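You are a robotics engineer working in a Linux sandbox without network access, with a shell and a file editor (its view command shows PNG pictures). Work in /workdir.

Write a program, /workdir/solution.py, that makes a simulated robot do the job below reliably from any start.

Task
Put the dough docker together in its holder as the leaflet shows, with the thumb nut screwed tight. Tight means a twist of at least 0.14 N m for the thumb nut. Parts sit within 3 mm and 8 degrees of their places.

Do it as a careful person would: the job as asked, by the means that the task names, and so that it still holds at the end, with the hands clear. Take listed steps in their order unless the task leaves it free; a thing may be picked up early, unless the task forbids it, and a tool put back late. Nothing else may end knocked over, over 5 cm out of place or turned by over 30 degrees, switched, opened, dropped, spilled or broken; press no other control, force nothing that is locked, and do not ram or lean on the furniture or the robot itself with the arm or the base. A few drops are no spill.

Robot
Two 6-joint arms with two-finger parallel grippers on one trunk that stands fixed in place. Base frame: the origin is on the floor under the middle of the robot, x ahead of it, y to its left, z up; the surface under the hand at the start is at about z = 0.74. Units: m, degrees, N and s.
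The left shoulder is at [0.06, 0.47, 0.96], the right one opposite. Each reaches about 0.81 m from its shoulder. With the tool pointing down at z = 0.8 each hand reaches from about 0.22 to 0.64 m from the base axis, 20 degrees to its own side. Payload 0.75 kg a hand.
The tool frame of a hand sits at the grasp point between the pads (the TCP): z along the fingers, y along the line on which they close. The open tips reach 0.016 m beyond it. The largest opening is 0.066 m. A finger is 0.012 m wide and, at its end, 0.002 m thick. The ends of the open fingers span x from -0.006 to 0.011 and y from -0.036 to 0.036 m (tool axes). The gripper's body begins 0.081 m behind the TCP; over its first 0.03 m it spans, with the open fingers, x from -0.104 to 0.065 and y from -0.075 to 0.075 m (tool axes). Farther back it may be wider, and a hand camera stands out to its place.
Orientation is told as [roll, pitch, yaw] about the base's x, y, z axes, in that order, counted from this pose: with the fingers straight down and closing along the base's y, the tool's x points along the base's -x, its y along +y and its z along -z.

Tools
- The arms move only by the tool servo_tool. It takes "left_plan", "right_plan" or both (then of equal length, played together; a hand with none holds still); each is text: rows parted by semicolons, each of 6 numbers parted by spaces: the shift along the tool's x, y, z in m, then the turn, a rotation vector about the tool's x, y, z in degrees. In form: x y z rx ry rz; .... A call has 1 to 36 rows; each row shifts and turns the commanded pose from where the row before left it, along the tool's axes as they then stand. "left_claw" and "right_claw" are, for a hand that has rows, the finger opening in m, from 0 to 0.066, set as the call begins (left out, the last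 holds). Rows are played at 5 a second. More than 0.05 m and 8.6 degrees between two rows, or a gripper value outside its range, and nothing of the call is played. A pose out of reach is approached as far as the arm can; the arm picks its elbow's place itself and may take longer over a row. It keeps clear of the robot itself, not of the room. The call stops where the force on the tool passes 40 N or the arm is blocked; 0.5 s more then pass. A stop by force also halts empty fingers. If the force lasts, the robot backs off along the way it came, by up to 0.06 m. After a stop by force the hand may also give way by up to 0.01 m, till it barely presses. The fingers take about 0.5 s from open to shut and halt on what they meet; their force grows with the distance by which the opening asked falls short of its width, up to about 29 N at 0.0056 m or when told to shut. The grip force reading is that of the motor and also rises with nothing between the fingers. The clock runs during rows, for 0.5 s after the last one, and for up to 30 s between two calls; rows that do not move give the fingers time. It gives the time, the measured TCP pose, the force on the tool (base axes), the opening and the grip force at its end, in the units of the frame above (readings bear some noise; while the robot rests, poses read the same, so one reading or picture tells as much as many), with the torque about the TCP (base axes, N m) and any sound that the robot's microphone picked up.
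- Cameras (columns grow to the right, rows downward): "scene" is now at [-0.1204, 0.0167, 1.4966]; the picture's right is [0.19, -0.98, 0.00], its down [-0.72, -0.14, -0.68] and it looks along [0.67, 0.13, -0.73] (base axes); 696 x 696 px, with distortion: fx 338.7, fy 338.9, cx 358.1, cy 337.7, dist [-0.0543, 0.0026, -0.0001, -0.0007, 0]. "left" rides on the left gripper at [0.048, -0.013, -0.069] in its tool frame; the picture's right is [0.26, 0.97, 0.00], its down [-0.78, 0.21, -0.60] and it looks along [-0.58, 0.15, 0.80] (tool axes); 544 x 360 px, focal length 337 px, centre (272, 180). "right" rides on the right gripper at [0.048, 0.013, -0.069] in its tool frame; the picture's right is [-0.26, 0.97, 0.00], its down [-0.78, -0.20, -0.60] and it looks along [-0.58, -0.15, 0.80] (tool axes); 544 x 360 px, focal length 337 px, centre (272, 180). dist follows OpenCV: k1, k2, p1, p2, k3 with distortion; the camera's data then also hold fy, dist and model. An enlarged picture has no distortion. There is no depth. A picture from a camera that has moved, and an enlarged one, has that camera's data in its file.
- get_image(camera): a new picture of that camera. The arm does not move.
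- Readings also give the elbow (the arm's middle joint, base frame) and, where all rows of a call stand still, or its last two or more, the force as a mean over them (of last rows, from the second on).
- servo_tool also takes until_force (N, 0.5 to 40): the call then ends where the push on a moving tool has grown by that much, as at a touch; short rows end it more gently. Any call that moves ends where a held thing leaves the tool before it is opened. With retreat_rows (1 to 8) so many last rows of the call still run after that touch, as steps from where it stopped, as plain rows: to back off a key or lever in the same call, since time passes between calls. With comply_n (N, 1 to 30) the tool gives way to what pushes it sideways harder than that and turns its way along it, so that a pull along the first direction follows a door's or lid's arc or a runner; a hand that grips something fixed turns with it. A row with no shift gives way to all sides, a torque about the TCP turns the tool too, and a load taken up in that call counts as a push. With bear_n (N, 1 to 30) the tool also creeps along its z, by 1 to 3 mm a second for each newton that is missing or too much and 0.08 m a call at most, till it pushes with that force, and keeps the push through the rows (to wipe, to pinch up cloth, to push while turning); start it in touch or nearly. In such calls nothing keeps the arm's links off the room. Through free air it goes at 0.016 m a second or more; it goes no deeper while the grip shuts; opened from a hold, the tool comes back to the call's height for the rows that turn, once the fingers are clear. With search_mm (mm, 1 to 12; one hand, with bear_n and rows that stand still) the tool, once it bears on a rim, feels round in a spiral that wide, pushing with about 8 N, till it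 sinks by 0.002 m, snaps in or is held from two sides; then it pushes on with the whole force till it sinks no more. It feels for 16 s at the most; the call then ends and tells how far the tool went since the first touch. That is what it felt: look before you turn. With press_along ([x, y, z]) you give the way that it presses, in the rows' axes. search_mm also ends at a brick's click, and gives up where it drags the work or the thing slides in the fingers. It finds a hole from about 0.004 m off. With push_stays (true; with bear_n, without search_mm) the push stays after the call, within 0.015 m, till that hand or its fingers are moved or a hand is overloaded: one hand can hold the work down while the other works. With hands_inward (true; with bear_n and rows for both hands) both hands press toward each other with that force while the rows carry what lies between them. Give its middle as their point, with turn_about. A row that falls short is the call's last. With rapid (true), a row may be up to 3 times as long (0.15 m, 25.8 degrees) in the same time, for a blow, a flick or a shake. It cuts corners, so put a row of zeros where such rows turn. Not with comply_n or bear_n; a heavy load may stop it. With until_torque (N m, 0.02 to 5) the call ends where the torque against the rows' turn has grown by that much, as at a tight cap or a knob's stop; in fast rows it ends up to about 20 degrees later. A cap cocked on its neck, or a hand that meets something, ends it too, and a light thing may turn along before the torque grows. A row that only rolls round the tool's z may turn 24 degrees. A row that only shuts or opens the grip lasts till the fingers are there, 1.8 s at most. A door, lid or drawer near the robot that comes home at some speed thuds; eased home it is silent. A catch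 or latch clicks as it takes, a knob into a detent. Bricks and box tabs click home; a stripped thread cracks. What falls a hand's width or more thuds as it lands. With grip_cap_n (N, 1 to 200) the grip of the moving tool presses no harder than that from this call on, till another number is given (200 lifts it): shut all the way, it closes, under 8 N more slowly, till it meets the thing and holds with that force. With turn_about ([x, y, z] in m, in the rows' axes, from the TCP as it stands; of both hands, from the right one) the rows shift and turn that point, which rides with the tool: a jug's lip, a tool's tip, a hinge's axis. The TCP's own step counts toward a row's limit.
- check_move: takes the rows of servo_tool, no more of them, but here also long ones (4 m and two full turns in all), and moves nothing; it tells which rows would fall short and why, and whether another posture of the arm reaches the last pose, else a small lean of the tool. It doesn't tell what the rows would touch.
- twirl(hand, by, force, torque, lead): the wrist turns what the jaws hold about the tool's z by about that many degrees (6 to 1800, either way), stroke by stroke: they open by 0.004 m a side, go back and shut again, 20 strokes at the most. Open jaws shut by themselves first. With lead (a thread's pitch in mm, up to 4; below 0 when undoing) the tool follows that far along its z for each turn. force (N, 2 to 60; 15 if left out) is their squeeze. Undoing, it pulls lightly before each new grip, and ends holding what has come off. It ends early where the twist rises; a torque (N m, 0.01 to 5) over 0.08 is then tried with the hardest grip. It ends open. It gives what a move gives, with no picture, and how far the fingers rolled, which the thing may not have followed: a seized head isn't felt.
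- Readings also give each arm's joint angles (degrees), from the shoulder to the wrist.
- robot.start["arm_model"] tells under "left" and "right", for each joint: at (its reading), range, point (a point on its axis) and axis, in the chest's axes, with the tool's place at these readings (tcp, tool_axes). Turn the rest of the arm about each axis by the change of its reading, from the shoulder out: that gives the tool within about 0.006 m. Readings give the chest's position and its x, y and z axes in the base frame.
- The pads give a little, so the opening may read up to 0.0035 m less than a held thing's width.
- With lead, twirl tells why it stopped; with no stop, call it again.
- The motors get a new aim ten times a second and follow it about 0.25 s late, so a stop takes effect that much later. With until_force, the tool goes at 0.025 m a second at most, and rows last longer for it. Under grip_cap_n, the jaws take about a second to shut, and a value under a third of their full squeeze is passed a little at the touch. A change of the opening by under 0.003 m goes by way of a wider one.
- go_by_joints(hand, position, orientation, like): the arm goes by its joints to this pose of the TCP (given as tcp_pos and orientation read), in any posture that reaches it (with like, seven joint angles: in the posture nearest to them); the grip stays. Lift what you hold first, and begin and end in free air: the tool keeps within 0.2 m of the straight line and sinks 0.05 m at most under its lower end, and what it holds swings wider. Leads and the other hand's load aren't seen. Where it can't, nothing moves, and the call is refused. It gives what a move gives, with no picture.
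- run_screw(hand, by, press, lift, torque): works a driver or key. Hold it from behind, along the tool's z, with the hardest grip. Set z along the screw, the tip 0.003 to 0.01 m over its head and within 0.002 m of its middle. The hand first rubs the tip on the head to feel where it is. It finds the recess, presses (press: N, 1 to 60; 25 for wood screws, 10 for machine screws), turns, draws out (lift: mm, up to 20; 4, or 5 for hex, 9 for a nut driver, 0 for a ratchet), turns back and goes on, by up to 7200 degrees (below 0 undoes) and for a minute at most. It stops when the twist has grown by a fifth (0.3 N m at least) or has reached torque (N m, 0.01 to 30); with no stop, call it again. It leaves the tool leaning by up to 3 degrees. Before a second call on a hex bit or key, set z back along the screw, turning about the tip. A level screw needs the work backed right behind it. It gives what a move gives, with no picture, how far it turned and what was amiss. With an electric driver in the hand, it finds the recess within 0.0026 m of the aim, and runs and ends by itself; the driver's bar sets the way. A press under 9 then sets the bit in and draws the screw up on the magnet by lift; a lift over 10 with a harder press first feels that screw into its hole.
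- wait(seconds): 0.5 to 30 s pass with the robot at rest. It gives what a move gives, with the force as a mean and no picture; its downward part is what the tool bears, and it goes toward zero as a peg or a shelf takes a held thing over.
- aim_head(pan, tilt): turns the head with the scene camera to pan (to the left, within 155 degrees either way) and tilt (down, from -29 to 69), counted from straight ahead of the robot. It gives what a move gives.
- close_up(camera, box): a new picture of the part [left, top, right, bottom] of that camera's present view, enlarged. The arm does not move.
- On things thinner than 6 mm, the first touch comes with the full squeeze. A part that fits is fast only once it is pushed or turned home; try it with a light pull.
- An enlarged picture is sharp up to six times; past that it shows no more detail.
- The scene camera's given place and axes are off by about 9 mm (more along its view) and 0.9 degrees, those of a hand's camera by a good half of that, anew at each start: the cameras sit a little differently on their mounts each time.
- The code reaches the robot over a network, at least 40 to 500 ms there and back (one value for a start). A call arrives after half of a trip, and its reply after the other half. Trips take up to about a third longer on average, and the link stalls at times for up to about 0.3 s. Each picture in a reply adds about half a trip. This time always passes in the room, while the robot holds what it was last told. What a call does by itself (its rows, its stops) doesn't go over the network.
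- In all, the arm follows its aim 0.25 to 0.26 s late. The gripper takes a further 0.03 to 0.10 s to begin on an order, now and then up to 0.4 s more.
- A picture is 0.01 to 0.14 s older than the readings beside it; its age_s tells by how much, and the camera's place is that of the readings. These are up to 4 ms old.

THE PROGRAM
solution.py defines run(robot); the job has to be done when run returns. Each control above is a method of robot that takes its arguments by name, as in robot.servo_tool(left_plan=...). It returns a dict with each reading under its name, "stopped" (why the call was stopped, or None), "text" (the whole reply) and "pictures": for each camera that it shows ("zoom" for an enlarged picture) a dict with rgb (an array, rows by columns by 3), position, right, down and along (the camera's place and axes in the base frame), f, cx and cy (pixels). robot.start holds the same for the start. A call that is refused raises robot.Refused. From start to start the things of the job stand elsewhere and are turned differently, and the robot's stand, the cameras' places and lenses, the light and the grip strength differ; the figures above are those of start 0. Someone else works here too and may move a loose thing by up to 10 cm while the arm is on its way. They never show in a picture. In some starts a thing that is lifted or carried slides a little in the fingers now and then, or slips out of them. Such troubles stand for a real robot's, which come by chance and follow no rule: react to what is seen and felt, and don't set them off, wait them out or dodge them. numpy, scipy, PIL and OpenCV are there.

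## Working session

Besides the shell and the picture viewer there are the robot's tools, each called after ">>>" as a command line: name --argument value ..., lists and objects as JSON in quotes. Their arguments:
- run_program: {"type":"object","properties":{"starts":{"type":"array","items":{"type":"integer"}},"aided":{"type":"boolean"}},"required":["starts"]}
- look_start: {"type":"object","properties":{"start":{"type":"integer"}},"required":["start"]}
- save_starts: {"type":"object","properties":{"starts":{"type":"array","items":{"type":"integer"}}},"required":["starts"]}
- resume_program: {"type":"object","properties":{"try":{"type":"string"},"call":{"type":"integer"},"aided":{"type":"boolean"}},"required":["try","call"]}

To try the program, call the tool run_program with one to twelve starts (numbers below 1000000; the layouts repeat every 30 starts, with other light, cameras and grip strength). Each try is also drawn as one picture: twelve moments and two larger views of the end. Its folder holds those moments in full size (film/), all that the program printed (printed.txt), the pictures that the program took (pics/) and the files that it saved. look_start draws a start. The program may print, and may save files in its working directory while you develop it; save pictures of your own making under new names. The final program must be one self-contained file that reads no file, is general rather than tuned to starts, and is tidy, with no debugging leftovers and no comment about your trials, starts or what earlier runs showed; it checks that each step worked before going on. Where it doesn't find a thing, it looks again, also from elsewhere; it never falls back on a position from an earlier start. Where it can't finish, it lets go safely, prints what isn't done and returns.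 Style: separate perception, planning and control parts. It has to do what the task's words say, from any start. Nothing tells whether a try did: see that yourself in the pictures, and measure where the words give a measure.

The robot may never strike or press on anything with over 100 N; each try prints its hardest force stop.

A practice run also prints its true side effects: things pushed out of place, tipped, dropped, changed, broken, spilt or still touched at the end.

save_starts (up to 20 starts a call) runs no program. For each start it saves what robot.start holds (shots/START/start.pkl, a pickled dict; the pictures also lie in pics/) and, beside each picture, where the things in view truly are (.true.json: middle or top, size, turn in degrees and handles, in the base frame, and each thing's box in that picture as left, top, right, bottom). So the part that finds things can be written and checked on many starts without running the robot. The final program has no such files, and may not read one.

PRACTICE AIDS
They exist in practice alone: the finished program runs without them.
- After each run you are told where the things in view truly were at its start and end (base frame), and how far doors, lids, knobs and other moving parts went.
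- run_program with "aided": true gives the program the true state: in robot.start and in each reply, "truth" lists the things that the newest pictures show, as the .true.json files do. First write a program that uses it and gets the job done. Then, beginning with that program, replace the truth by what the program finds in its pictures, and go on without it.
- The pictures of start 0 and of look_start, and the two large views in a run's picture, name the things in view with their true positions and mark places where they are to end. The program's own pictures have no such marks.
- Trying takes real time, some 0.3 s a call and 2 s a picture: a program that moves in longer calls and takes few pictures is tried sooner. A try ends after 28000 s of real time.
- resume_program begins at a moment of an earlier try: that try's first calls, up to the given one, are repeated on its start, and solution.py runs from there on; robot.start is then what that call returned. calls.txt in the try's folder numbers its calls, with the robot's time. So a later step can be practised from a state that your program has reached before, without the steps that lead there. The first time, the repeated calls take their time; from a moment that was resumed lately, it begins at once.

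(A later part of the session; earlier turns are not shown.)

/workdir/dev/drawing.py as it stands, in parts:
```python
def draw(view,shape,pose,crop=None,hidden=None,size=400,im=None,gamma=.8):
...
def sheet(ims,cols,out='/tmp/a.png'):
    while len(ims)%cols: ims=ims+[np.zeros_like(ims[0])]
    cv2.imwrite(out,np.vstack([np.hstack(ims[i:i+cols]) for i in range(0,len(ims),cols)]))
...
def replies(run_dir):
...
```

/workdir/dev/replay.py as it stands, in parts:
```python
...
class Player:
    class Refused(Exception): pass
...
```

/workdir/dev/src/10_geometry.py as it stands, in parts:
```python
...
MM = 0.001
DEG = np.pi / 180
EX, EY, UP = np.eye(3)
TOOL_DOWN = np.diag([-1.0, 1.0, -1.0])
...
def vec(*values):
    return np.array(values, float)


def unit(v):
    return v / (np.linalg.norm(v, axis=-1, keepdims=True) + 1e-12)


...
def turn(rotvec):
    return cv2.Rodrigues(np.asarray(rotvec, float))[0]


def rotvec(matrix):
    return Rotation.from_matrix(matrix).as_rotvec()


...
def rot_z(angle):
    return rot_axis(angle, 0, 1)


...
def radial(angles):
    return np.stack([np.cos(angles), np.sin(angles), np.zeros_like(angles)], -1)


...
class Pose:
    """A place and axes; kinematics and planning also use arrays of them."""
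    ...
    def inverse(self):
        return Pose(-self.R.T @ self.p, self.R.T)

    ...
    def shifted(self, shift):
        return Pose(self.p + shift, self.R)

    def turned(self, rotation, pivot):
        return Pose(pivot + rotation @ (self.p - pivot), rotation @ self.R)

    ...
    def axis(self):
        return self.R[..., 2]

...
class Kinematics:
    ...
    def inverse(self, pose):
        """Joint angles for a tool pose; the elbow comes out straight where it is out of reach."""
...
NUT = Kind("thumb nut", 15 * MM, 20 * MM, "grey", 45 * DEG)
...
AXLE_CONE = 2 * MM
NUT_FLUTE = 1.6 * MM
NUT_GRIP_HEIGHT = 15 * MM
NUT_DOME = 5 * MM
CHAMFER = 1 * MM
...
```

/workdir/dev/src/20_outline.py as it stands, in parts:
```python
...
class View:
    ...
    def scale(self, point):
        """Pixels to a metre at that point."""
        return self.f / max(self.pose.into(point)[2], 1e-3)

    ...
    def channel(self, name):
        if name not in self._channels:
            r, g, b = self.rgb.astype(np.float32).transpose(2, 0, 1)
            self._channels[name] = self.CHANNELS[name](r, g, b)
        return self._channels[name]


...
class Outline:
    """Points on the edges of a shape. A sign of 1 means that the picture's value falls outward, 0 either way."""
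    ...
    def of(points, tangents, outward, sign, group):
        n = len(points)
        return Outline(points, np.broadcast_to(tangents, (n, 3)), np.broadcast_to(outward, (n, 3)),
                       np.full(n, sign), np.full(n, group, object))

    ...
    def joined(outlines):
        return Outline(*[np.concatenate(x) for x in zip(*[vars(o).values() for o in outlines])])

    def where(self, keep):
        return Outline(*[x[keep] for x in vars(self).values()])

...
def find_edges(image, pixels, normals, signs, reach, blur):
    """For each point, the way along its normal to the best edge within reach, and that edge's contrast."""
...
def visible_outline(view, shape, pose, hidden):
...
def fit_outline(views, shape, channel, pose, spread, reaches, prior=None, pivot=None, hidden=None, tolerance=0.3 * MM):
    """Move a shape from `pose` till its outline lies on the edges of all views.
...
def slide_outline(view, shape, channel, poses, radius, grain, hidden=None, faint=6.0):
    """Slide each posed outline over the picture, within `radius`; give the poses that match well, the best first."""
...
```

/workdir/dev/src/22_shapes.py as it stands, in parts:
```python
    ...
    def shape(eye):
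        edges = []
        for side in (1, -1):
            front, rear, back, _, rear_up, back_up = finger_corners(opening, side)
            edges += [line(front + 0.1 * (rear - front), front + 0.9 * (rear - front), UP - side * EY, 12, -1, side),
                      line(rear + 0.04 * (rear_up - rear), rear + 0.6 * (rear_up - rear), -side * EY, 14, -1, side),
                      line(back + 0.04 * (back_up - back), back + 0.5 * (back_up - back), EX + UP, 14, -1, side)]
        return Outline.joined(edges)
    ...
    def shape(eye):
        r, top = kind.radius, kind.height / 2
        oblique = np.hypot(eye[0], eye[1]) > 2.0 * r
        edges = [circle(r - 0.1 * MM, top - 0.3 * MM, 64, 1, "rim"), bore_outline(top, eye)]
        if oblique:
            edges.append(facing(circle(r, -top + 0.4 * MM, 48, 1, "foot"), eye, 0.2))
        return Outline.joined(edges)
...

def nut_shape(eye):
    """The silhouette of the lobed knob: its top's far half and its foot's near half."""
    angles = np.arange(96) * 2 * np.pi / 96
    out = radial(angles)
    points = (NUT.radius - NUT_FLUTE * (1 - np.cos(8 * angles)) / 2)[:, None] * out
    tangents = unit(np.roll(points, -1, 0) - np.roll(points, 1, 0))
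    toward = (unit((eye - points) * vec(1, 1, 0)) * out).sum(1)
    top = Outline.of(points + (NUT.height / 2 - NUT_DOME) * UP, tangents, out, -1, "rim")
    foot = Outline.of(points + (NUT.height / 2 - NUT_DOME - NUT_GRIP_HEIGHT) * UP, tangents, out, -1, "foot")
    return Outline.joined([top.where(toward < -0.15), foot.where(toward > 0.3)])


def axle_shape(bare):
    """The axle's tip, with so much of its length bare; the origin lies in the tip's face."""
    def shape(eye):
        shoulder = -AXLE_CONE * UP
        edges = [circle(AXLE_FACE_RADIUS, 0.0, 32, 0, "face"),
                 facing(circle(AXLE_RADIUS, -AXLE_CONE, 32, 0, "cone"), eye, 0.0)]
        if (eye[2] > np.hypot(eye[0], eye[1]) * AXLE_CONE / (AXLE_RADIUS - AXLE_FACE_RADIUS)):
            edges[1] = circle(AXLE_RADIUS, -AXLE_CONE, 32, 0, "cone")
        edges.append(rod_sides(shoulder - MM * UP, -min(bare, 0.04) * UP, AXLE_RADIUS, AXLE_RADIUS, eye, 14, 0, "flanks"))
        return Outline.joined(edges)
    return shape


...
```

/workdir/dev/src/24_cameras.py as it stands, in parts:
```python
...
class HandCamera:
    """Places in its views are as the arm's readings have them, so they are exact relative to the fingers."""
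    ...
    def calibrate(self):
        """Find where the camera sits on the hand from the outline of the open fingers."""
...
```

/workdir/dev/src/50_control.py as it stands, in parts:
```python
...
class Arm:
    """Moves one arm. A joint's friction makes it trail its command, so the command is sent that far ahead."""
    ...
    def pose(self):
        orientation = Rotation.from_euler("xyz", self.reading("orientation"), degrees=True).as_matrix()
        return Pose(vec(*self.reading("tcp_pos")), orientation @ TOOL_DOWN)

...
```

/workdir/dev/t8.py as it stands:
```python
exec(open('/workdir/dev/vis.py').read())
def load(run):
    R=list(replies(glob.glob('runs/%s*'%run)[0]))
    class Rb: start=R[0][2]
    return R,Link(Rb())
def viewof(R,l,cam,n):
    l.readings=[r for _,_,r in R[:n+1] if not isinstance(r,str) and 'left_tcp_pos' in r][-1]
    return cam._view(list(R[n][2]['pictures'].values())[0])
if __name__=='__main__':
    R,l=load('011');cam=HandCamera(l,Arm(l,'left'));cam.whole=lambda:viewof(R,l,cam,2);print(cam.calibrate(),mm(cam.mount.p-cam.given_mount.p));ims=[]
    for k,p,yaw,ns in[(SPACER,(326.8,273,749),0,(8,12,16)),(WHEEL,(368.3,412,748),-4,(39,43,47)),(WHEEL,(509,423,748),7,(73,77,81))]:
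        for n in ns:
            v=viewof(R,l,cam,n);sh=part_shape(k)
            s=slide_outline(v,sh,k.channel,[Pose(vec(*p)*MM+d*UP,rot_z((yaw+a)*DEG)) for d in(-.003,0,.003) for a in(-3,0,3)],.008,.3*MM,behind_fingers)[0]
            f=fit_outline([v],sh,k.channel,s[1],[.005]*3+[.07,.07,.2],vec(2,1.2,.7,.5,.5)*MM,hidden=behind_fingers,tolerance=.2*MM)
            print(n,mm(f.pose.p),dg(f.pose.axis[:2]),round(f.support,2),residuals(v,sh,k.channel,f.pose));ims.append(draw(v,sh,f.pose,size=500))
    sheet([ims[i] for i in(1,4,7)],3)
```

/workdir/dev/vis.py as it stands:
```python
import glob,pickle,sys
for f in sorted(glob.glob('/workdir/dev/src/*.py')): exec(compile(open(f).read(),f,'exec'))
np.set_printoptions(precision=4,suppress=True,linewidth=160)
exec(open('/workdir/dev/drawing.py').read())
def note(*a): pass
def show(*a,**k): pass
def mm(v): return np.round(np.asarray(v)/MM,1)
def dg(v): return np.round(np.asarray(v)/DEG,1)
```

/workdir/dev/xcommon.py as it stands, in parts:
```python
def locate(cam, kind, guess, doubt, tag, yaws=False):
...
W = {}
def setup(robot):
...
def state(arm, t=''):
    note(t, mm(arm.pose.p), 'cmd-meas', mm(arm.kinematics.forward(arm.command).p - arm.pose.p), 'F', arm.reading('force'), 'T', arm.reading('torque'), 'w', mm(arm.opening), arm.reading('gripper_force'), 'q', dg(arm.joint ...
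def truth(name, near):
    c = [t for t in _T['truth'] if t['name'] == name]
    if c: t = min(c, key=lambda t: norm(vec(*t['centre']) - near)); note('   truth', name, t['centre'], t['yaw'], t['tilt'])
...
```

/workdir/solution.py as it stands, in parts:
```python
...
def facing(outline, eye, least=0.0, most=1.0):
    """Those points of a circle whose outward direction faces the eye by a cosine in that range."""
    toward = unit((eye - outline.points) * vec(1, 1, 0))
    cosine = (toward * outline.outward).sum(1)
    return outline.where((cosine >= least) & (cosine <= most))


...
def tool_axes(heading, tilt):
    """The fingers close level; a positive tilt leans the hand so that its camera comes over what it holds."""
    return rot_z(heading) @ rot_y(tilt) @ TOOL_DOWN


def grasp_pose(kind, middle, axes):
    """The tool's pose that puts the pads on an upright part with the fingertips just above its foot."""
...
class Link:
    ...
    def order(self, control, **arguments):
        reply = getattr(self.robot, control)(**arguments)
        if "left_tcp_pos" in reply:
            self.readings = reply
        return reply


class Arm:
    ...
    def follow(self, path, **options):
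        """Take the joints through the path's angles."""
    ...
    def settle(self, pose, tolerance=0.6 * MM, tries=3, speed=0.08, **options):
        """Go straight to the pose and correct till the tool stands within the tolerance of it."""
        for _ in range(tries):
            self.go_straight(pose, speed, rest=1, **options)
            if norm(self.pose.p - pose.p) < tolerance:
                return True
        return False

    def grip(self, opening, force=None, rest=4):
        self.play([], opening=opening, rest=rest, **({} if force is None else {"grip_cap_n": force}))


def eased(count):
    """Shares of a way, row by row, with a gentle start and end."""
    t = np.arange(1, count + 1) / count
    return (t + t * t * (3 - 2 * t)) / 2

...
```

```bash
cd /workdir && cut -c1-230 runs/013_start14/trace.txt; SIZE=320 COLS=5 TAG=tip python3 dev/replay.py 013 0 60 --quiet; cp /tmp/a.png /tmp/b.png; ls runs/013_start14/pics
```

```text
[   2    0.9] left True [-10.5  10.9  10. ]
[   4    2.6] right True [-3.2  0.8  2.3]
[   6   13.0] route 5
[   8   20.3] route 5
[  10   26.1] route 4
[  12   31.8] tip 0.91 [500.5 268.3 933.8] [-2.  -0.8] {'cone': 0.91, 'flanks': 0.82, 'face': 1.0}
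[  12   31.8] route 2
[  14   34.5] tip 0.82 [499.9 268.7 933.2] [-1.7 -0.1] {'cone': 0.69, 'flanks': 0.86, 'face': 0.91}
[  14   34.5] station 40 [503.1 271.4 959. ] cmd-meas [ 1.1 -1.   3.7] F [1.3, 0.0, 1.9] T [-0.01, 0.08, -0.02] w 66.0 0.1 q [-18.9  44.   51.3 -12.9  92.8 -58.7]
[  14   34.5] route 2
[  16   37.9] tip 0.78 [500.9 267.2 932.4] [-3.  -0.1] {'cone': 0.78, 'flanks': 0.61, 'face': 0.94}
[  16   37.9] station 0 [505.4 267.6 961.9] cmd-meas [ 0.5 -0.3  6.1] F [-6.2, 2.3, -1.1] T [-0.06, -0.07, 0.01] w 66.0 0.1 q [-22.2  50.9  38.8  -5.6 104.4 -23.2]
[  16   37.9] route 2
[  18   41.2] tip 0.89 [500.9 265.6 931.8] [-3.3  2.5] {'cone': 0.97, 'flanks': 0.71, 'face': 0.97}
[  18   41.2] station -40 [504.2 266.2 962.8] cmd-meas [ 0.3 -1.2  6.2] F [-2.8, 2.4, -0.5] T [-0.06, -0.03, 0.02] w 66.0 0.0 q [-26.   51.5  37.4   3.6 105.8  14.6]
[  18   41.2] route 2
[  20   44.6] tip 0.82 [500.  263.8 933.3] [-1.   1.4] {'cone': 0.75, 'flanks': 0.75, 'face': 0.94}
[  20   44.6] station -80 [501.1 263.  960.4] cmd-meas [-0.1 -0.  22.8] F [6.5, -3.9, 0.4] T [0.02, 0.1, 0.01] w 66.0 0.0 q [-29.8  45.8  48.   11.4  95.8  50.6]
[  20   44.6] route 2
[  22   50.2] tip 0.8 [499.9 268.6 933.8] [-1.9 -0.7] {'cone': 0.81, 'flanks': 0.75, 'face': 0.84}
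[  22   50.2] station 40 [504.1 271.8 963.3] cmd-meas [ 0.4  0.  22.2] F [7.2, -2.4, 1.3] T [0.05, 0.05, -0.02] w 66.0 0.0 q [-18.8  43.7  51.  -12.8  92.9 -58.5]
[  22   50.2] Grasp(hand='left', heading=np.float64(6.230825429619756), tilt=np.float64(0.2617993877991494), back=array([0.  , 0.  , 0.04]), cost=np.float64(0.011275793947331792))
[  22   50.2] route 2
[  23   54.4] hover [298.4  31.  823.7] cmd-meas [-1.  -0.6  1.8] F [0.7, -0.7, 0.5] T [0.12, 0.08, 0.0] w 42.9 0.1 q [-56.8  55.3  57.6 -12.2  76.2 -49.9]
[  24   54.4] far thumb nut 0 p [293.1  25.3 744.8] axis [-1.2  0.8] in tool [-14.7  -6.1  77.3] [15.7  0.8] yaw -3.8 {'rim': 0.93}
[  25   56.5]  [298.3  25.4 778.9] cmd-meas [ 0.2 -5.4  5. ] F [-2.5, 4.4, 1.1] T [0.14, 0.08, -0.04] w 42.9 0.0 q [-57.2  60.7  56.6 -12.4  72.2 -48.9]
[  26   56.5] near thumb nut 0 p [292.9  26.7 746.2] axis [-2.3  0.5] in tool [-2.4  0.9 33.4] [16.8  0.6] yaw -3.8 {'rim': 0.94}
[  29   60.4] at [297.2  25.7 755.9] cmd-meas [ 3.1 -7.6 21.3] F [2.2, -2.4, -1.5] T [0.05, 0.11, -0.03] w 42.9 0.1 q [-57.2  63.   56.9 -12.8  69.6 -48. ]
[  29   60.4] err [-0.2 -0.7 -0.1]
[  30   60.4] at thumb nut 0 p [292.6  27.  746.4] axis [-1.7  0.9] in tool [ 2.4  1.  10.4] [16.4  0.9] yaw -3.9 {'rim': 0.94, 'foot': 1.0}
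[  31   63.1] shut [297.   25.3 756.4] cmd-meas [ 3.3 -7.2 20.8] F [0.2, -1.4, -0.3] T [-0.06, -0.09, 0.0] w 28.4 12.4 q [-57.2  63.   56.8 -12.8  69.7 -48. ]
[  32   63.1] shut thumb nut 0 p [292.5  26.  747.1] axis [-1.8  1. ] in tool [ 2.2  0.1 10.5] [16.5  0.8] yaw -3.4 {'rim': 0.85, 'foot': 1.0}
[  32   63.1]    truth thumb nut [0.294, 0.03, 0.751] 178.0 0
[  34   66.3] lifted [297.6  27.2 818.4] cmd-meas [ 4.8 -6.5 27.7] F [-0.3, 0.1, -2.4] T [-0.11, -0.05, 0.0] w 28.4 13.0 q [-57.1  57.   55.7 -12.1  77.3 -49.6]
[  35   66.3] lifted thumb nut 0 p [293.2  27.7 809. ] axis [-1.5 -0. ] in tool [ 2.2  0.1 10.6] [16.4  0.4] yaw -3.3 {'rim': 0.8, 'foot': 1.0}
[  35   66.3]    truth thumb nut [0.294, 0.032, 0.813] 178.0 1
[  35   66.3] route 3
[  37   70.5] held thumb nut 0 p [499.5 269.4 966.2] axis [ 1.  -1.5] in tool [ 2.1  0.2 10.6] [16.7 -1.2] yaw -4.4 {'rim': 0.78}
[  43   77.2] err [-0.1  1.2  1.5]
[  44   78.2] down 0 [503.9 270.4 950.5] cmd-meas [ 0.1 -0.7  4.8] F [-2.4, 1.1, -1.0] T [-0.04, 0.01, -0.01] w 28.4 12.6 q [-18.1  44.4  52.6 -15.   91.3 -56.9]
[  44   78.2] err [ 0.  -1.5 -2.8]
[  45   78.2] down thumb nut 0 p [499.6 267.7 940.5] axis [-0.4 -0.9] in tool [ 2.   0.2 10.8] [17.5 -1.5] yaw -4.7 {'rim': 0.85}
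[  45   78.2]    truth thumb nut [0.499, 0.268, 0.944] -139.0 2
[  46   79.6] down 2 [504.1 272.1 948.9] cmd-meas [ 0.8  0.3 23.5] F [4.8, -2.6, -0.5] T [0.03, 0.04, -0.04] w 28.2 12.5 q [-17.9  44.3  53.1 -15.   90.9 -56.9]
[  46   79.6] err [ 0.2  0.2 -4.4]
[  47   79.6] down thumb nut 0 p [499.4 269.1 939.1] axis [-0.2  0. ] in tool [ 2.2  0.2 10.9] [16.8 -0.9] yaw -5.3 {'rim': 0.79}
[  47   79.6]    truth thumb nut [0.5, 0.27, 0.942] -139.0 0
[  48   80.9] down 4 [503.9 271.8 949.1] cmd-meas [-0.1 -2.1 22.8] F [5.4, -2.0, 0.3] T [0.02, 0.06, -0.02] w 28.2 12.7 q [-17.9  44.3  53.1 -15.   90.9 -56.9]
[  48   80.9] err [ 0.  -0.1 -4.2]
[  49   80.9] down thumb nut 0 p [499.2 268.7 939.3] axis [-0.7  0. ] in tool [ 2.2  0.2 10.9] [17.1 -0.6] yaw -5.4 {'rim': 0.82}
[  49   80.9]    truth thumb nut [0.499, 0.269, 0.942] -139.0 0
[  50   82.2] down 6 [504.  272.2 948.5] cmd-meas [ 0.2 -1.2 21.1] F [5.8, -2.3, 0.8] T [-0.07, 0.14, -0.03] w 28.2 12.3 q [-17.9  44.1  53.6 -14.9  90.3 -56.9]
[  50   82.2] err [ 0.1  0.3 -4.8]
[  51   82.2] down thumb nut 0 p [499.2 269.  938.5] axis [-0.2  0.4] in tool [ 2.3  0.2 10.8] [16.3 -0.8] yaw -5.1 {'rim': 0.77}
[  51   82.2]    truth thumb nut [0.499, 0.27, 0.941] -139.0 0
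[  52   83.5] down 8 [504.1 272.3 948.1] cmd-meas [ 0.1 -1.3 -1.1] F [-4.1, 1.3, 7.2] T [-0.09, -0.09, 0.02] w 28.2 12.3 q [-17.9  44.   53.7 -14.8  90.2 -56.9]
[  52   83.5] err [ 0.2  0.4 -5.2]
[  53   83.5] down thumb nut 0 p [499.3 269.1 938.1] axis [-0.3  0.3] in tool [ 2.3  0.2 10.8] [16.4 -0.8] yaw -5.1 {'rim': 0.79}
[  53   83.5]    truth thumb nut [0.499, 0.27, 0.941] -139.0 0
000_left.json
000_left.png
000_right.json
000_right.png
000_scene.json
000_scene.png
002_left.json
002_left.png
004_right.json
004_right.png
011_zoom.json
011_zoom.png
014_zoom.json
014_zoom.png
017_zoom.json
017_zoom.png
019_zoom.json
019_zoom.png
022_zoom.json
022_zoom.png
024_zoom.json
024_zoom.png
027_zoom.json
027_zoom.png
030_zoom.json
030_zoom.png
032_zoom.json
032_zoom.png
035_zoom.json
035_zoom.png
039_zoom.json
039_zoom.png
042_zoom.json
042_zoom.png
045_zoom.json
045_zoom.png
048_zoom.json
048_zoom.png
057_zoom.json
057_zoom.png
059_zoom.json
059_zoom.png
061_zoom.json
061_zoom.png
064_zoom.json
064_zoom.png
066_zoom.json
066_zoom.png
067_zoom.json
067_zoom.png
```

View /tmp/b.png

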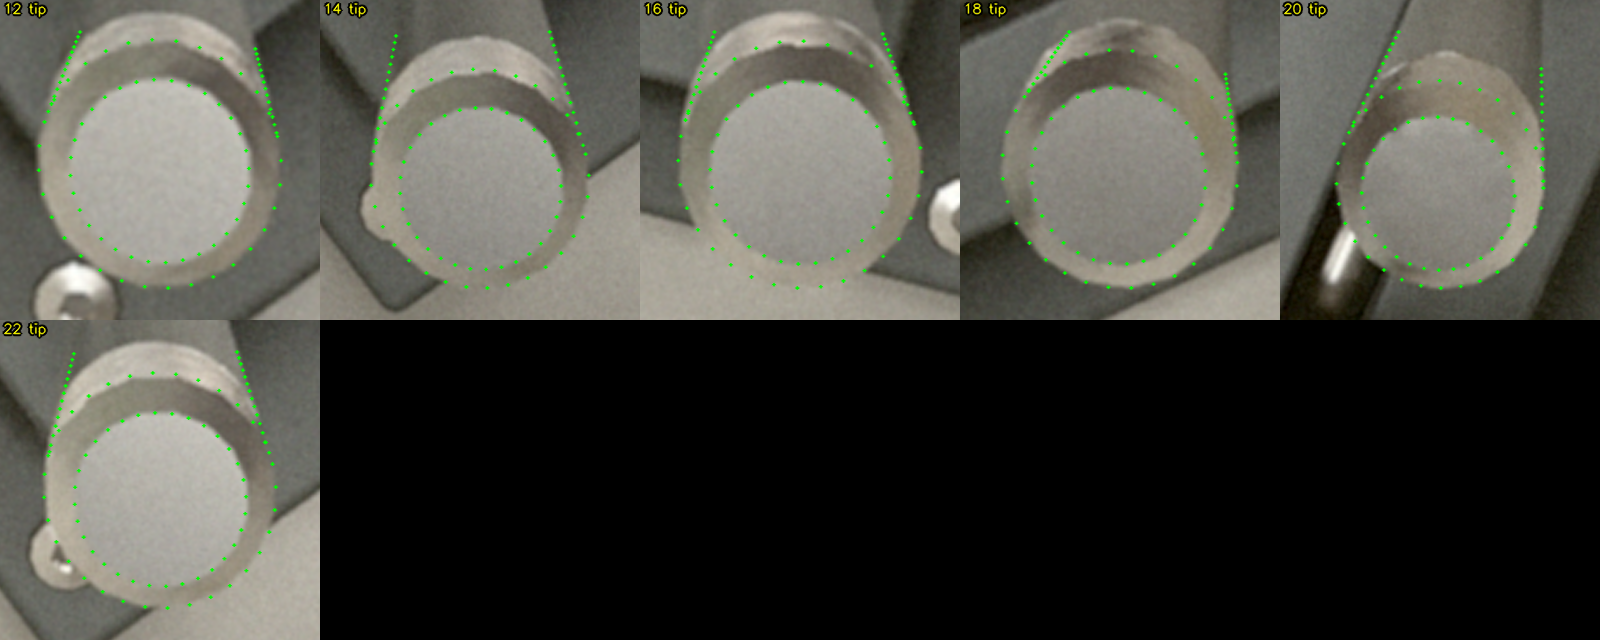

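```bash
cd /workdir && python3 - <<'E'
import cv2,numpy as np
ims=[cv2.imread(f'/workdir/runs/013_start14/pics/{n}_zoom.png') for n in('011','014','067')]
ims=[cv2.resize((255*(i/255.)**.55).astype(np.uint8),(int(i.shape[1]*540/i.shape[0]),540),interpolation=cv2.INTER_CUBIC) for i in ims]
cv2.imwrite('/tmp/a.png',np.hstack([ims[0][:,100:700],ims[1][:,100:700],ims[2]]))
E
```

```text
(no output)
```

View /tmp/a.png

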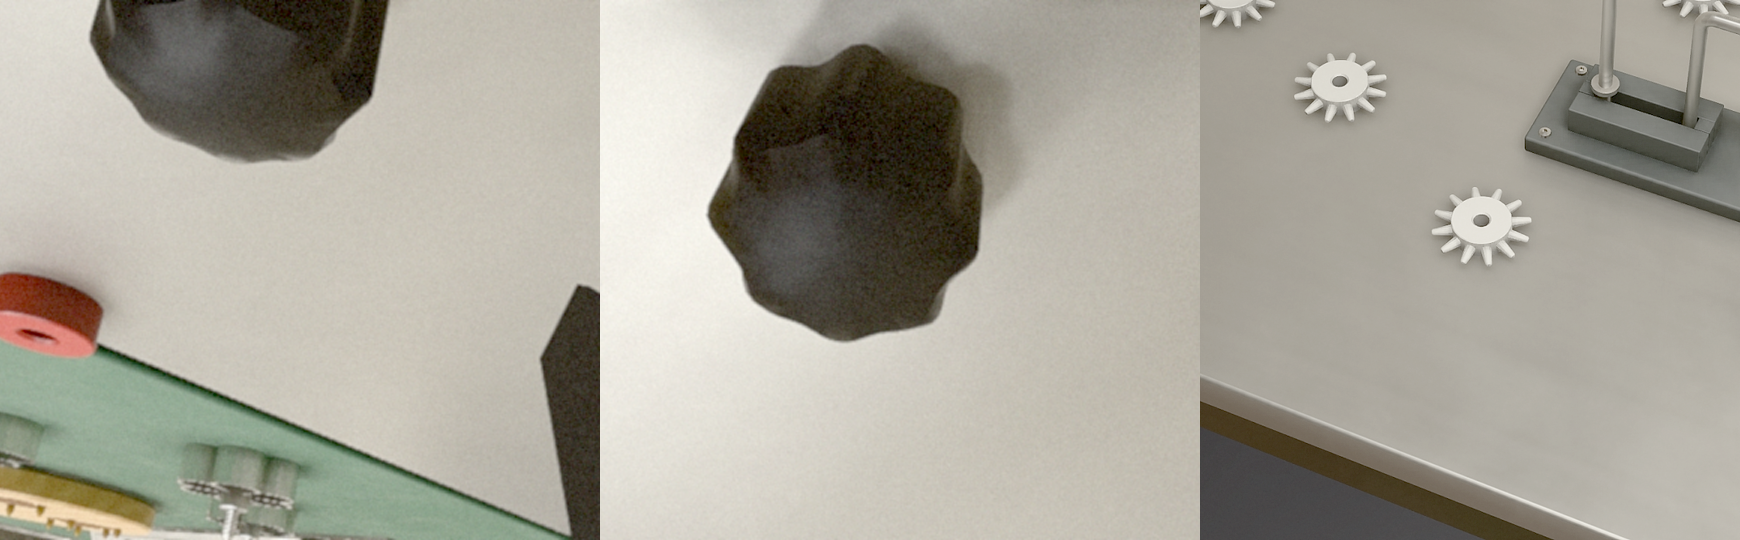

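```bash
cd /workdir && cat > dev/t10.py <<'E'
__name__='x';exec(open('/workdir/dev/t8.py').read())
from scipy.optimize import minimize
R,l=load('013');cam=HandCamera(l,Arm(l,'left'));cam.whole=lambda:viewof(R,l,cam,2);cam.calibrate()
ns=[n for n,(a,_,_) in enumerate(R) if a=='close_up'];print(ns)
def mk(r,fl,rim,rf,pw):
    def shape(eye):
        angles=np.arange(96)*2*np.pi/96;out=radial(angles);o=[]
        for rr,z,g in((r,rim,'rim'),(rf,0.3,'foot')):
            P=((rr-fl*((1-np.cos(8*angles))/2)**pw)*MM)[:,None]*out;t=unit(np.roll(P,-1,0)-np.roll(P,1,0))
            O=Outline.of(P+(z-10)*MM*UP,t,out,-1,g)
            o.append(O)
        top,foot=o
        # silhouettes: keep the points of each ring that fall outside the other ring
        def outside(a,b):
            z=b.points[0,2];q=a.points+(eye-a.points)*((z-a.points[:,2:])/(eye[2]-a.points[:,2:]))
            return np.hypot(q[:,0],q[:,1])>np.hypot(a.points[:,0],a.points[:,1])+.8*MM
        return Outline.joined([top.where(outside(top,foot)),foot.where(outside(foot,top))])
    return shape
V={n:viewof(R,l,cam,n) for n in(ns[1],24,26,30)}
P0={}
sh=mk(14.7,1.6,16.5,14.7,1)
for n,v in V.items():
    g=slide_outline(v,sh,'grey',[Pose(vec(293,27,750+d)*MM,rot_z(a*DEG)) for d in(-3,0,3) for a in(-8,-4,0)],.012,.4*MM,behind_fingers)[0]
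    P0[n]=fit_outline([v],sh,'grey',g,[.005]*3+[.05,.05,.2],vec(2,1.2,.7,.5,.5)*MM,hidden=behind_fingers,tolerance=.2*MM).pose
def ev(x,pr=False):
    sh=mk(*x);c=0;zs=[];ims=[]
    for n,v in V.items():
        f=fit_outline([v],sh,'grey',P0[n],[.005]*3+[.05,.05,.2],vec(1,.7,.5)*MM,hidden=behind_fingers,tolerance=.2*MM)
        o,P,N=visible_outline(v,sh,f.pose,behind_fingers);s=v.scale(f.pose.p);d,k=find_edges(v.channel('grey'),P,N,o.signs,.8*MM*s,1.2)
        c+=np.mean(np.minimum((d/s/MM)**2,.3));zs.append(f.pose.p[2]/MM)
        if pr: print(n,mm(f.pose.p),dg(f.pose.axis[:2]),f.groups,np.sqrt(np.mean(np.minimum((d/s/MM)**2,.3))));ims.append(draw(v,sh,f.pose,size=400,gamma=.5))
    if pr: sheet(ims,4)
    return c+.003*np.var(zs[1:])*3
r=minimize(ev,[14.7,1.6,16.5,14.7,1],method='Nelder-Mead',options=dict(maxfev=250,initial_simplex=np.array([14.7,1.6,16.5,14.7,1])+np.vstack([np.zeros(5),np.diag([.3,.3,1.5,.3,.3])])))
print(r.x,r.fun);ev(r.x,True)
E
python3 dev/t10.py
```

```text
[8, 10, 12, 14, 16, 18, 20, 22, 24, 26, 30, 32, 35, 37, 45, 47, 49, 51, 53, 54]
[14.6489  1.7791 15.268  14.9417  0.948 ] 0.05033436441616623
10 [291.2  24.  751. ] [-2.5  3.7] {'rim': 0.6290322580645161, 'foot': 0.8372093023255814} 0.2003478752274438
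24 [292.3  25.3 748.9] [-0.6  1. ] {'rim': 1.0} 0.0317412806094913
26 [292.1  26.6 749. ] [-0.5  0.2] {'rim': 1.0} 0.05933847190784108
30 [291.8  26.9 748.6] [0.2 0.1] {'rim': 0.9857142857142858} 0.07348176885952284
```

View /tmp/a.png

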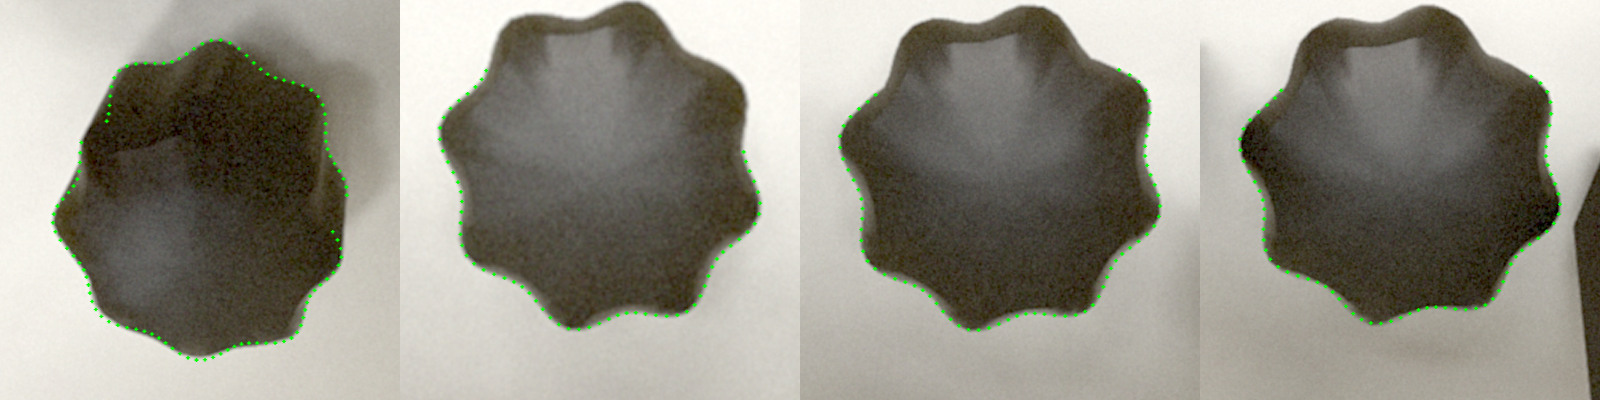

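```bash
cd /workdir && python3 - <<'E'
p='/workdir/dev/src/22_shapes.py'
s=open(p).read()
i=s.index('def nut_shape');j=s.index('def axle_shape')
s=s[:i]+'''def nut_shape(eye):
    """The silhouette of the fluted knob: the far half of its shoulder and the near half of its foot."""
    angles = np.arange(96) * 2 * np.pi / 96
    out = radial(angles)
    points = (NUT.radius - NUT_FLUTE * (1 - np.cos(8 * angles)) / 2)[:, None] * out
    tangents = unit(np.roll(points, -1, 0) - np.roll(points, 1, 0))
    shoulder = Outline.of(points - 0.35 * MM * out + (NUT.height / 2 - NUT_DOME) * UP, tangents, out, -1, "rim")
    foot = Outline.of(points - 0.1 * MM * out - (NUT.height / 2 - 0.3 * MM) * UP, tangents, out, -1, "foot")
    return Outline.joined([facing(shoulder, eye, -1, -0.15), facing(foot, eye, 0.3)])


'''+s[j:]
open(p,'w').write(s)
p='/workdir/dev/src/10_geometry.py'
s=open(p).read()
s=s.replace('NUT_FLUTE = 1.6 * MM\nNUT_GRIP_HEIGHT = 15 * MM\nNUT_DOME = 5 * MM','NUT_FLUTE = 1.75 * MM\nNUT_DOME = 4.3 * MM')
open(p,'w').write(s)
E
cat > dev/harness.py <<'E'


# ---- DEV HARNESS ----
import pickle, glob, os, time as _time
np.set_printoptions(precision=4, suppress=True, linewidth=200)
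cv2.setNumThreads(1)
_T = {"n": 0, "t": 0.0, "out": None, "truth": [], "arms": {}, "cmd": {}}
def note(*a):
    f = _T["out"] or open("trace.txt", "a")
    print(f"[{_T['n']:4d} {_T['t']:6.1f}]", *a, file=f, flush=True)
def mm(v): return np.round(np.asarray(v) / MM, 1)
def dg(v): return np.round(np.asarray(v) / DEG, 1)
def show(*a, **k): pass
_arm_init = Arm.__init__
def _registered(self, link, hand):
    _arm_init(self, link, hand); _T["arms"][hand] = self
Arm.__init__ = _registered
def _records(run_dir):
    f = open(run_dir + "/replies.pkl", "rb")
    while True:
        try: yield pickle.load(f)
        except EOFError: return
def _decoded(r):
    return {**r, "pictures": {c: {**p, "rgb": cv2.imdecode(p["rgb"], 1)} for c, p in r["pictures"].items()}}
def _track(name, k, r):
    """Follow the recorded command, so that changed code resumes with the true one."""
    def pose(p, o): return Pose(vec(*p), Rotation.from_euler("xyz", o, degrees=True).as_matrix() @ TOOL_DOWN)
    for h, arm in _T["arms"].items():
        if name == "go_by_joints" and k["hand"] == h: _T["cmd"][h] = pose(k["position"], k["orientation"])
        elif name == "servo_tool" and h + "_plan" in k and h in _T["cmd"]:
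            for row in k[h + "_plan"].split(";"):
                x = np.array(row.split(), float); _T["cmd"][h] = _T["cmd"][h] @ Pose(x[:3], turn(x[3:] * DEG))
            if r["stopped"] or "out of reach" in r["text"]: _T["cmd"][h] = pose(r[h + "_tcp_pos"], r[h + "_orientation"])
        else: continue
        arm.command = arm.kinematics.inverse(_T["cmd"][h])
class Recorder:
    def __init__(s, robot):
        s.robot, s.start, s.Refused = robot, robot.start, robot.Refused
        s.f = open("replies.pkl", "wb"); s.upto = 0
        if RESUME:
            s.old = _records(glob.glob("/workdir/runs/%s*" % RESUME[0])[0]); s.upto = RESUME[1]
            s.start = _decoded(next(s.old)[2])
        s.keep("start", {}, s.start)
    def keep(s, name, args, r):
        e = dict(r); e["pictures"] = {c: {**p, "rgb": cv2.imencode(".png", np.asarray(p["rgb"]))[1]} for c, p in r.get("pictures", {}).items()}
        pickle.dump((name, args, e), s.f); s.f.flush()
        if r.get("truth"): _T["truth"] = r["truth"]
    def __getattr__(s, name):
        def call(**k):
            _T["n"] += 1
            if _T["n"] <= s.upto:
                e = next(s.old); assert e[0] == name, ("DIVERGED", _T["n"], e[0], name)
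                if isinstance(e[2], str):
                    pickle.dump(e, s.f); raise s.Refused(e[2])
                r, k = _decoded(e[2]), e[1]; _track(name, k, r)
            else:
                try: r = getattr(s.robot, name)(**k)
                except s.Refused as x:
                    pickle.dump((name, k, "refused: %s" % x), s.f); note("REFUSED", name, x); raise
            _T["t"] = r.get("time", _T["t"]); s.keep(name, k, r)
            for l in r["text"].split("\n"):
                if l.startswith("heard"): note(l)
            return r
        return call
_run = run
def run(robot):
    _run(Recorder(robot))
E
cat > dev/build.sh <<'E'
#!/bin/bash
# build.sh "[experiment.py ...]" [RUN CALL] : dev build into solution.py
cd /workdir
cat dev/src/*.py $1 dev/harness.py > solution.py
if [ -n "$2" ]; then echo "RESUME = ('$2', $3)" >> solution.py; else echo "RESUME = None" >> solution.py; fi
python3 -m py_compile solution.py
E
cat > dev/x4.py <<'E'
def spin(arm, start, centre, angle, sink, drift, **k):
    n = int(abs(angle) / (6 * DEG)) + 1
    arm.follow([arm.kinematics.inverse(start.turned(rot_z(angle * s), centre).shifted(drift(s) - s * sink * UP)) for s in eased(n)], rest=1, **k)
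def run(robot):
    setup(robot); L = W['left']; cam = L.cam; tilt = 15 * DEG
    while _T['n'] < 53:
        n = robot.old_names[_T['n']]
        L.link.order(n)
    hs = vec(-80, -40, 0, 40); xs = vec(500, 500.9, 500.9, 499.9) * MM; ys = vec(263.8, 265.6, 267.2, 268.7) * MM
    def tipat(h): return vec(np.interp(h, hs, xs), np.interp(h, hs, ys), 0)
    nut, held = locate(cam, NUT, Pose(vec(.4993, .269, .940), rot_z(-5 * DEG)), 3 * MM, 'first')
    for stroke in range(14):
        centre = (L.pose @ held).p; before = L.pose
        for part in range(3):
            h0 = 40 - 40 * part
            spin(L, before.turned(rot_z(-40 * part * DEG), centre).shifted(tipat(h0) - tipat(40) - 2 * MM * UP), centre + tipat(h0) - tipat(40), -40 * DEG, .2 * MM, lambda s: tipat(h0 - 40 * s) - tipat(h0))
            state(L, 'turned'); note('   by', dg(rotvec(L.pose.R @ before.R.T)), 'lag', dg(L.command - L.joints), 'nut', mm((L.pose @ held).p))
        nut, held = locate(cam, NUT, L.pose @ held, 3 * MM, 'turned'); truth(NUT.name, nut.p)
        L.grip(.043, rest=3); centre = nut.p
        spin(L, L.pose, centre, 120 * DEG, -1 * MM, lambda s: tipat(-80 + 120 * s) - tipat(-80))
        nut, held = locate(cam, NUT, nut.shifted(tipat(40) - tipat(-80)), 4 * MM, 'back'); truth(NUT.name, nut.p)
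        g = grasp_pose(NUT, nut.p, tool_axes(40 * DEG, tilt)); L.settle(g, MM, 2); L.grip(0, 15, rest=4); state(L, 'regrip')
        nut, held = locate(cam, NUT, nut, 3 * MM, 'regrip')
        if L.opening < .02: return
E
python3 - <<'E'
p='/workdir/dev/harness.py'
s=open(p).read()
s=s.replace('''            s.start = _decoded(next(s.old)[2])''','''            s.start = _decoded(next(s.old)[2]); s.old_names = [e[0] for e in _records(glob.glob("/workdir/runs/%s*" % RESUME[0])[0])][1:]''')
open(p,'w').write(s)
E
dev/build.sh "dev/xcommon.py dev/x4.py" 013 53; tail -4 runs/013_start14/calls.txt
```

```text
51 82.4 s close_up
52 83.5 s servo_tool
53 83.7 s close_up
54 84.0 s close_up
```

>>> resume_program --try "013_start14" --call 53 --aided true

```text
start 14: the program ran to its end; ended at 349 s after 152 calls; force stops 0; side effects: dd nut is still touched; picture: runs/014_start14/film.png
truly, at the start (base frame, m): end bush middle [0.331, -0.094, 0.745], turned 27.0 degrees; pin wheel middle [0.462, 0.422, 0.746], turned -139.0 degrees; wheel spacer middle [0.408, 0.049, 0.745], turned 41.0 degrees; pin wheel middle [0.584, 0.146, 0.746], turned -133.0 degrees; wheel spacer middle [0.352, 0.064, 0.745], turned -56.0 degrees; pin wheel middle [0.628, 0.257, 0.746], turned -94.0 degrees; wheel spacer middle [0.463, -0.004, 0.745], turned -129.0 degrees; pin wheel middle [0.504, 0.519, 0.746], turned 96.0 degrees; wheel spacer middle [0.617, -0.021, 0.745], turned -5.0 degrees; pin wheel middle [0.607, 0.405, 0.746], turned 62.0 degrees; wheel spacer middle [0.417, 0.127, 0.745], turned 170.0 degrees; pin wheel middle [0.4, 0.302, 0.746], turned -87.0 degrees; end bush middle [0.549, 0.03, 0.745], turned 164.0 degrees; thumb nut middle [0.293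, 0.032, 0.75], turned 177.0 degrees; docker frame middle [0.5, 0.174, 0.842], turned -90.0 degrees; flower batter mould middle [0.475, -0.19, 0.759], turned -110.0 degrees
truly, at the end (base frame, m): end bush middle [0.331, -0.094, 0.745], turned 27.0 degrees; pin wheel middle [0.462, 0.422, 0.746], turned -139.0 degrees; wheel spacer middle [0.408, 0.049, 0.745], turned 41.0 degrees; pin wheel middle [0.584, 0.146, 0.746], turned -133.0 degrees; wheel spacer middle [0.352, 0.064, 0.745], turned -56.0 degrees; pin wheel middle [0.628, 0.257, 0.746], turned -94.0 degrees; wheel spacer middle [0.463, -0.004, 0.745], turned -129.0 degrees; pin wheel middle [0.504, 0.519, 0.746], turned 96.0 degrees; wheel spacer middle [0.617, -0.021, 0.745], turned -5.0 degrees; pin wheel middle [0.607, 0.405, 0.746], turned 62.0 degrees; wheel spacer middle [0.417, 0.127, 0.745], turned 170.0 degrees; pin wheel middle [0.4, 0.302, 0.746], turned -87.0 degrees; end bush middle [0.549, 0.03, 0.745], turned 164.0 degrees; thumb nut middle [0.502, 0.27, 0.936], turned 13.0 degrees; docker frame middle [0.5, 0.174, 0.843], turned -91.0 degrees; dough docker leaflet middle [0.81, 0.319, 0.873], turned -91.0 degrees
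truly, parts that move: pizza box right front ear turns from 90 (shut) to 0 (open) degrees: 0 at the start, 0 to 0 on the way, 0 at the end
```

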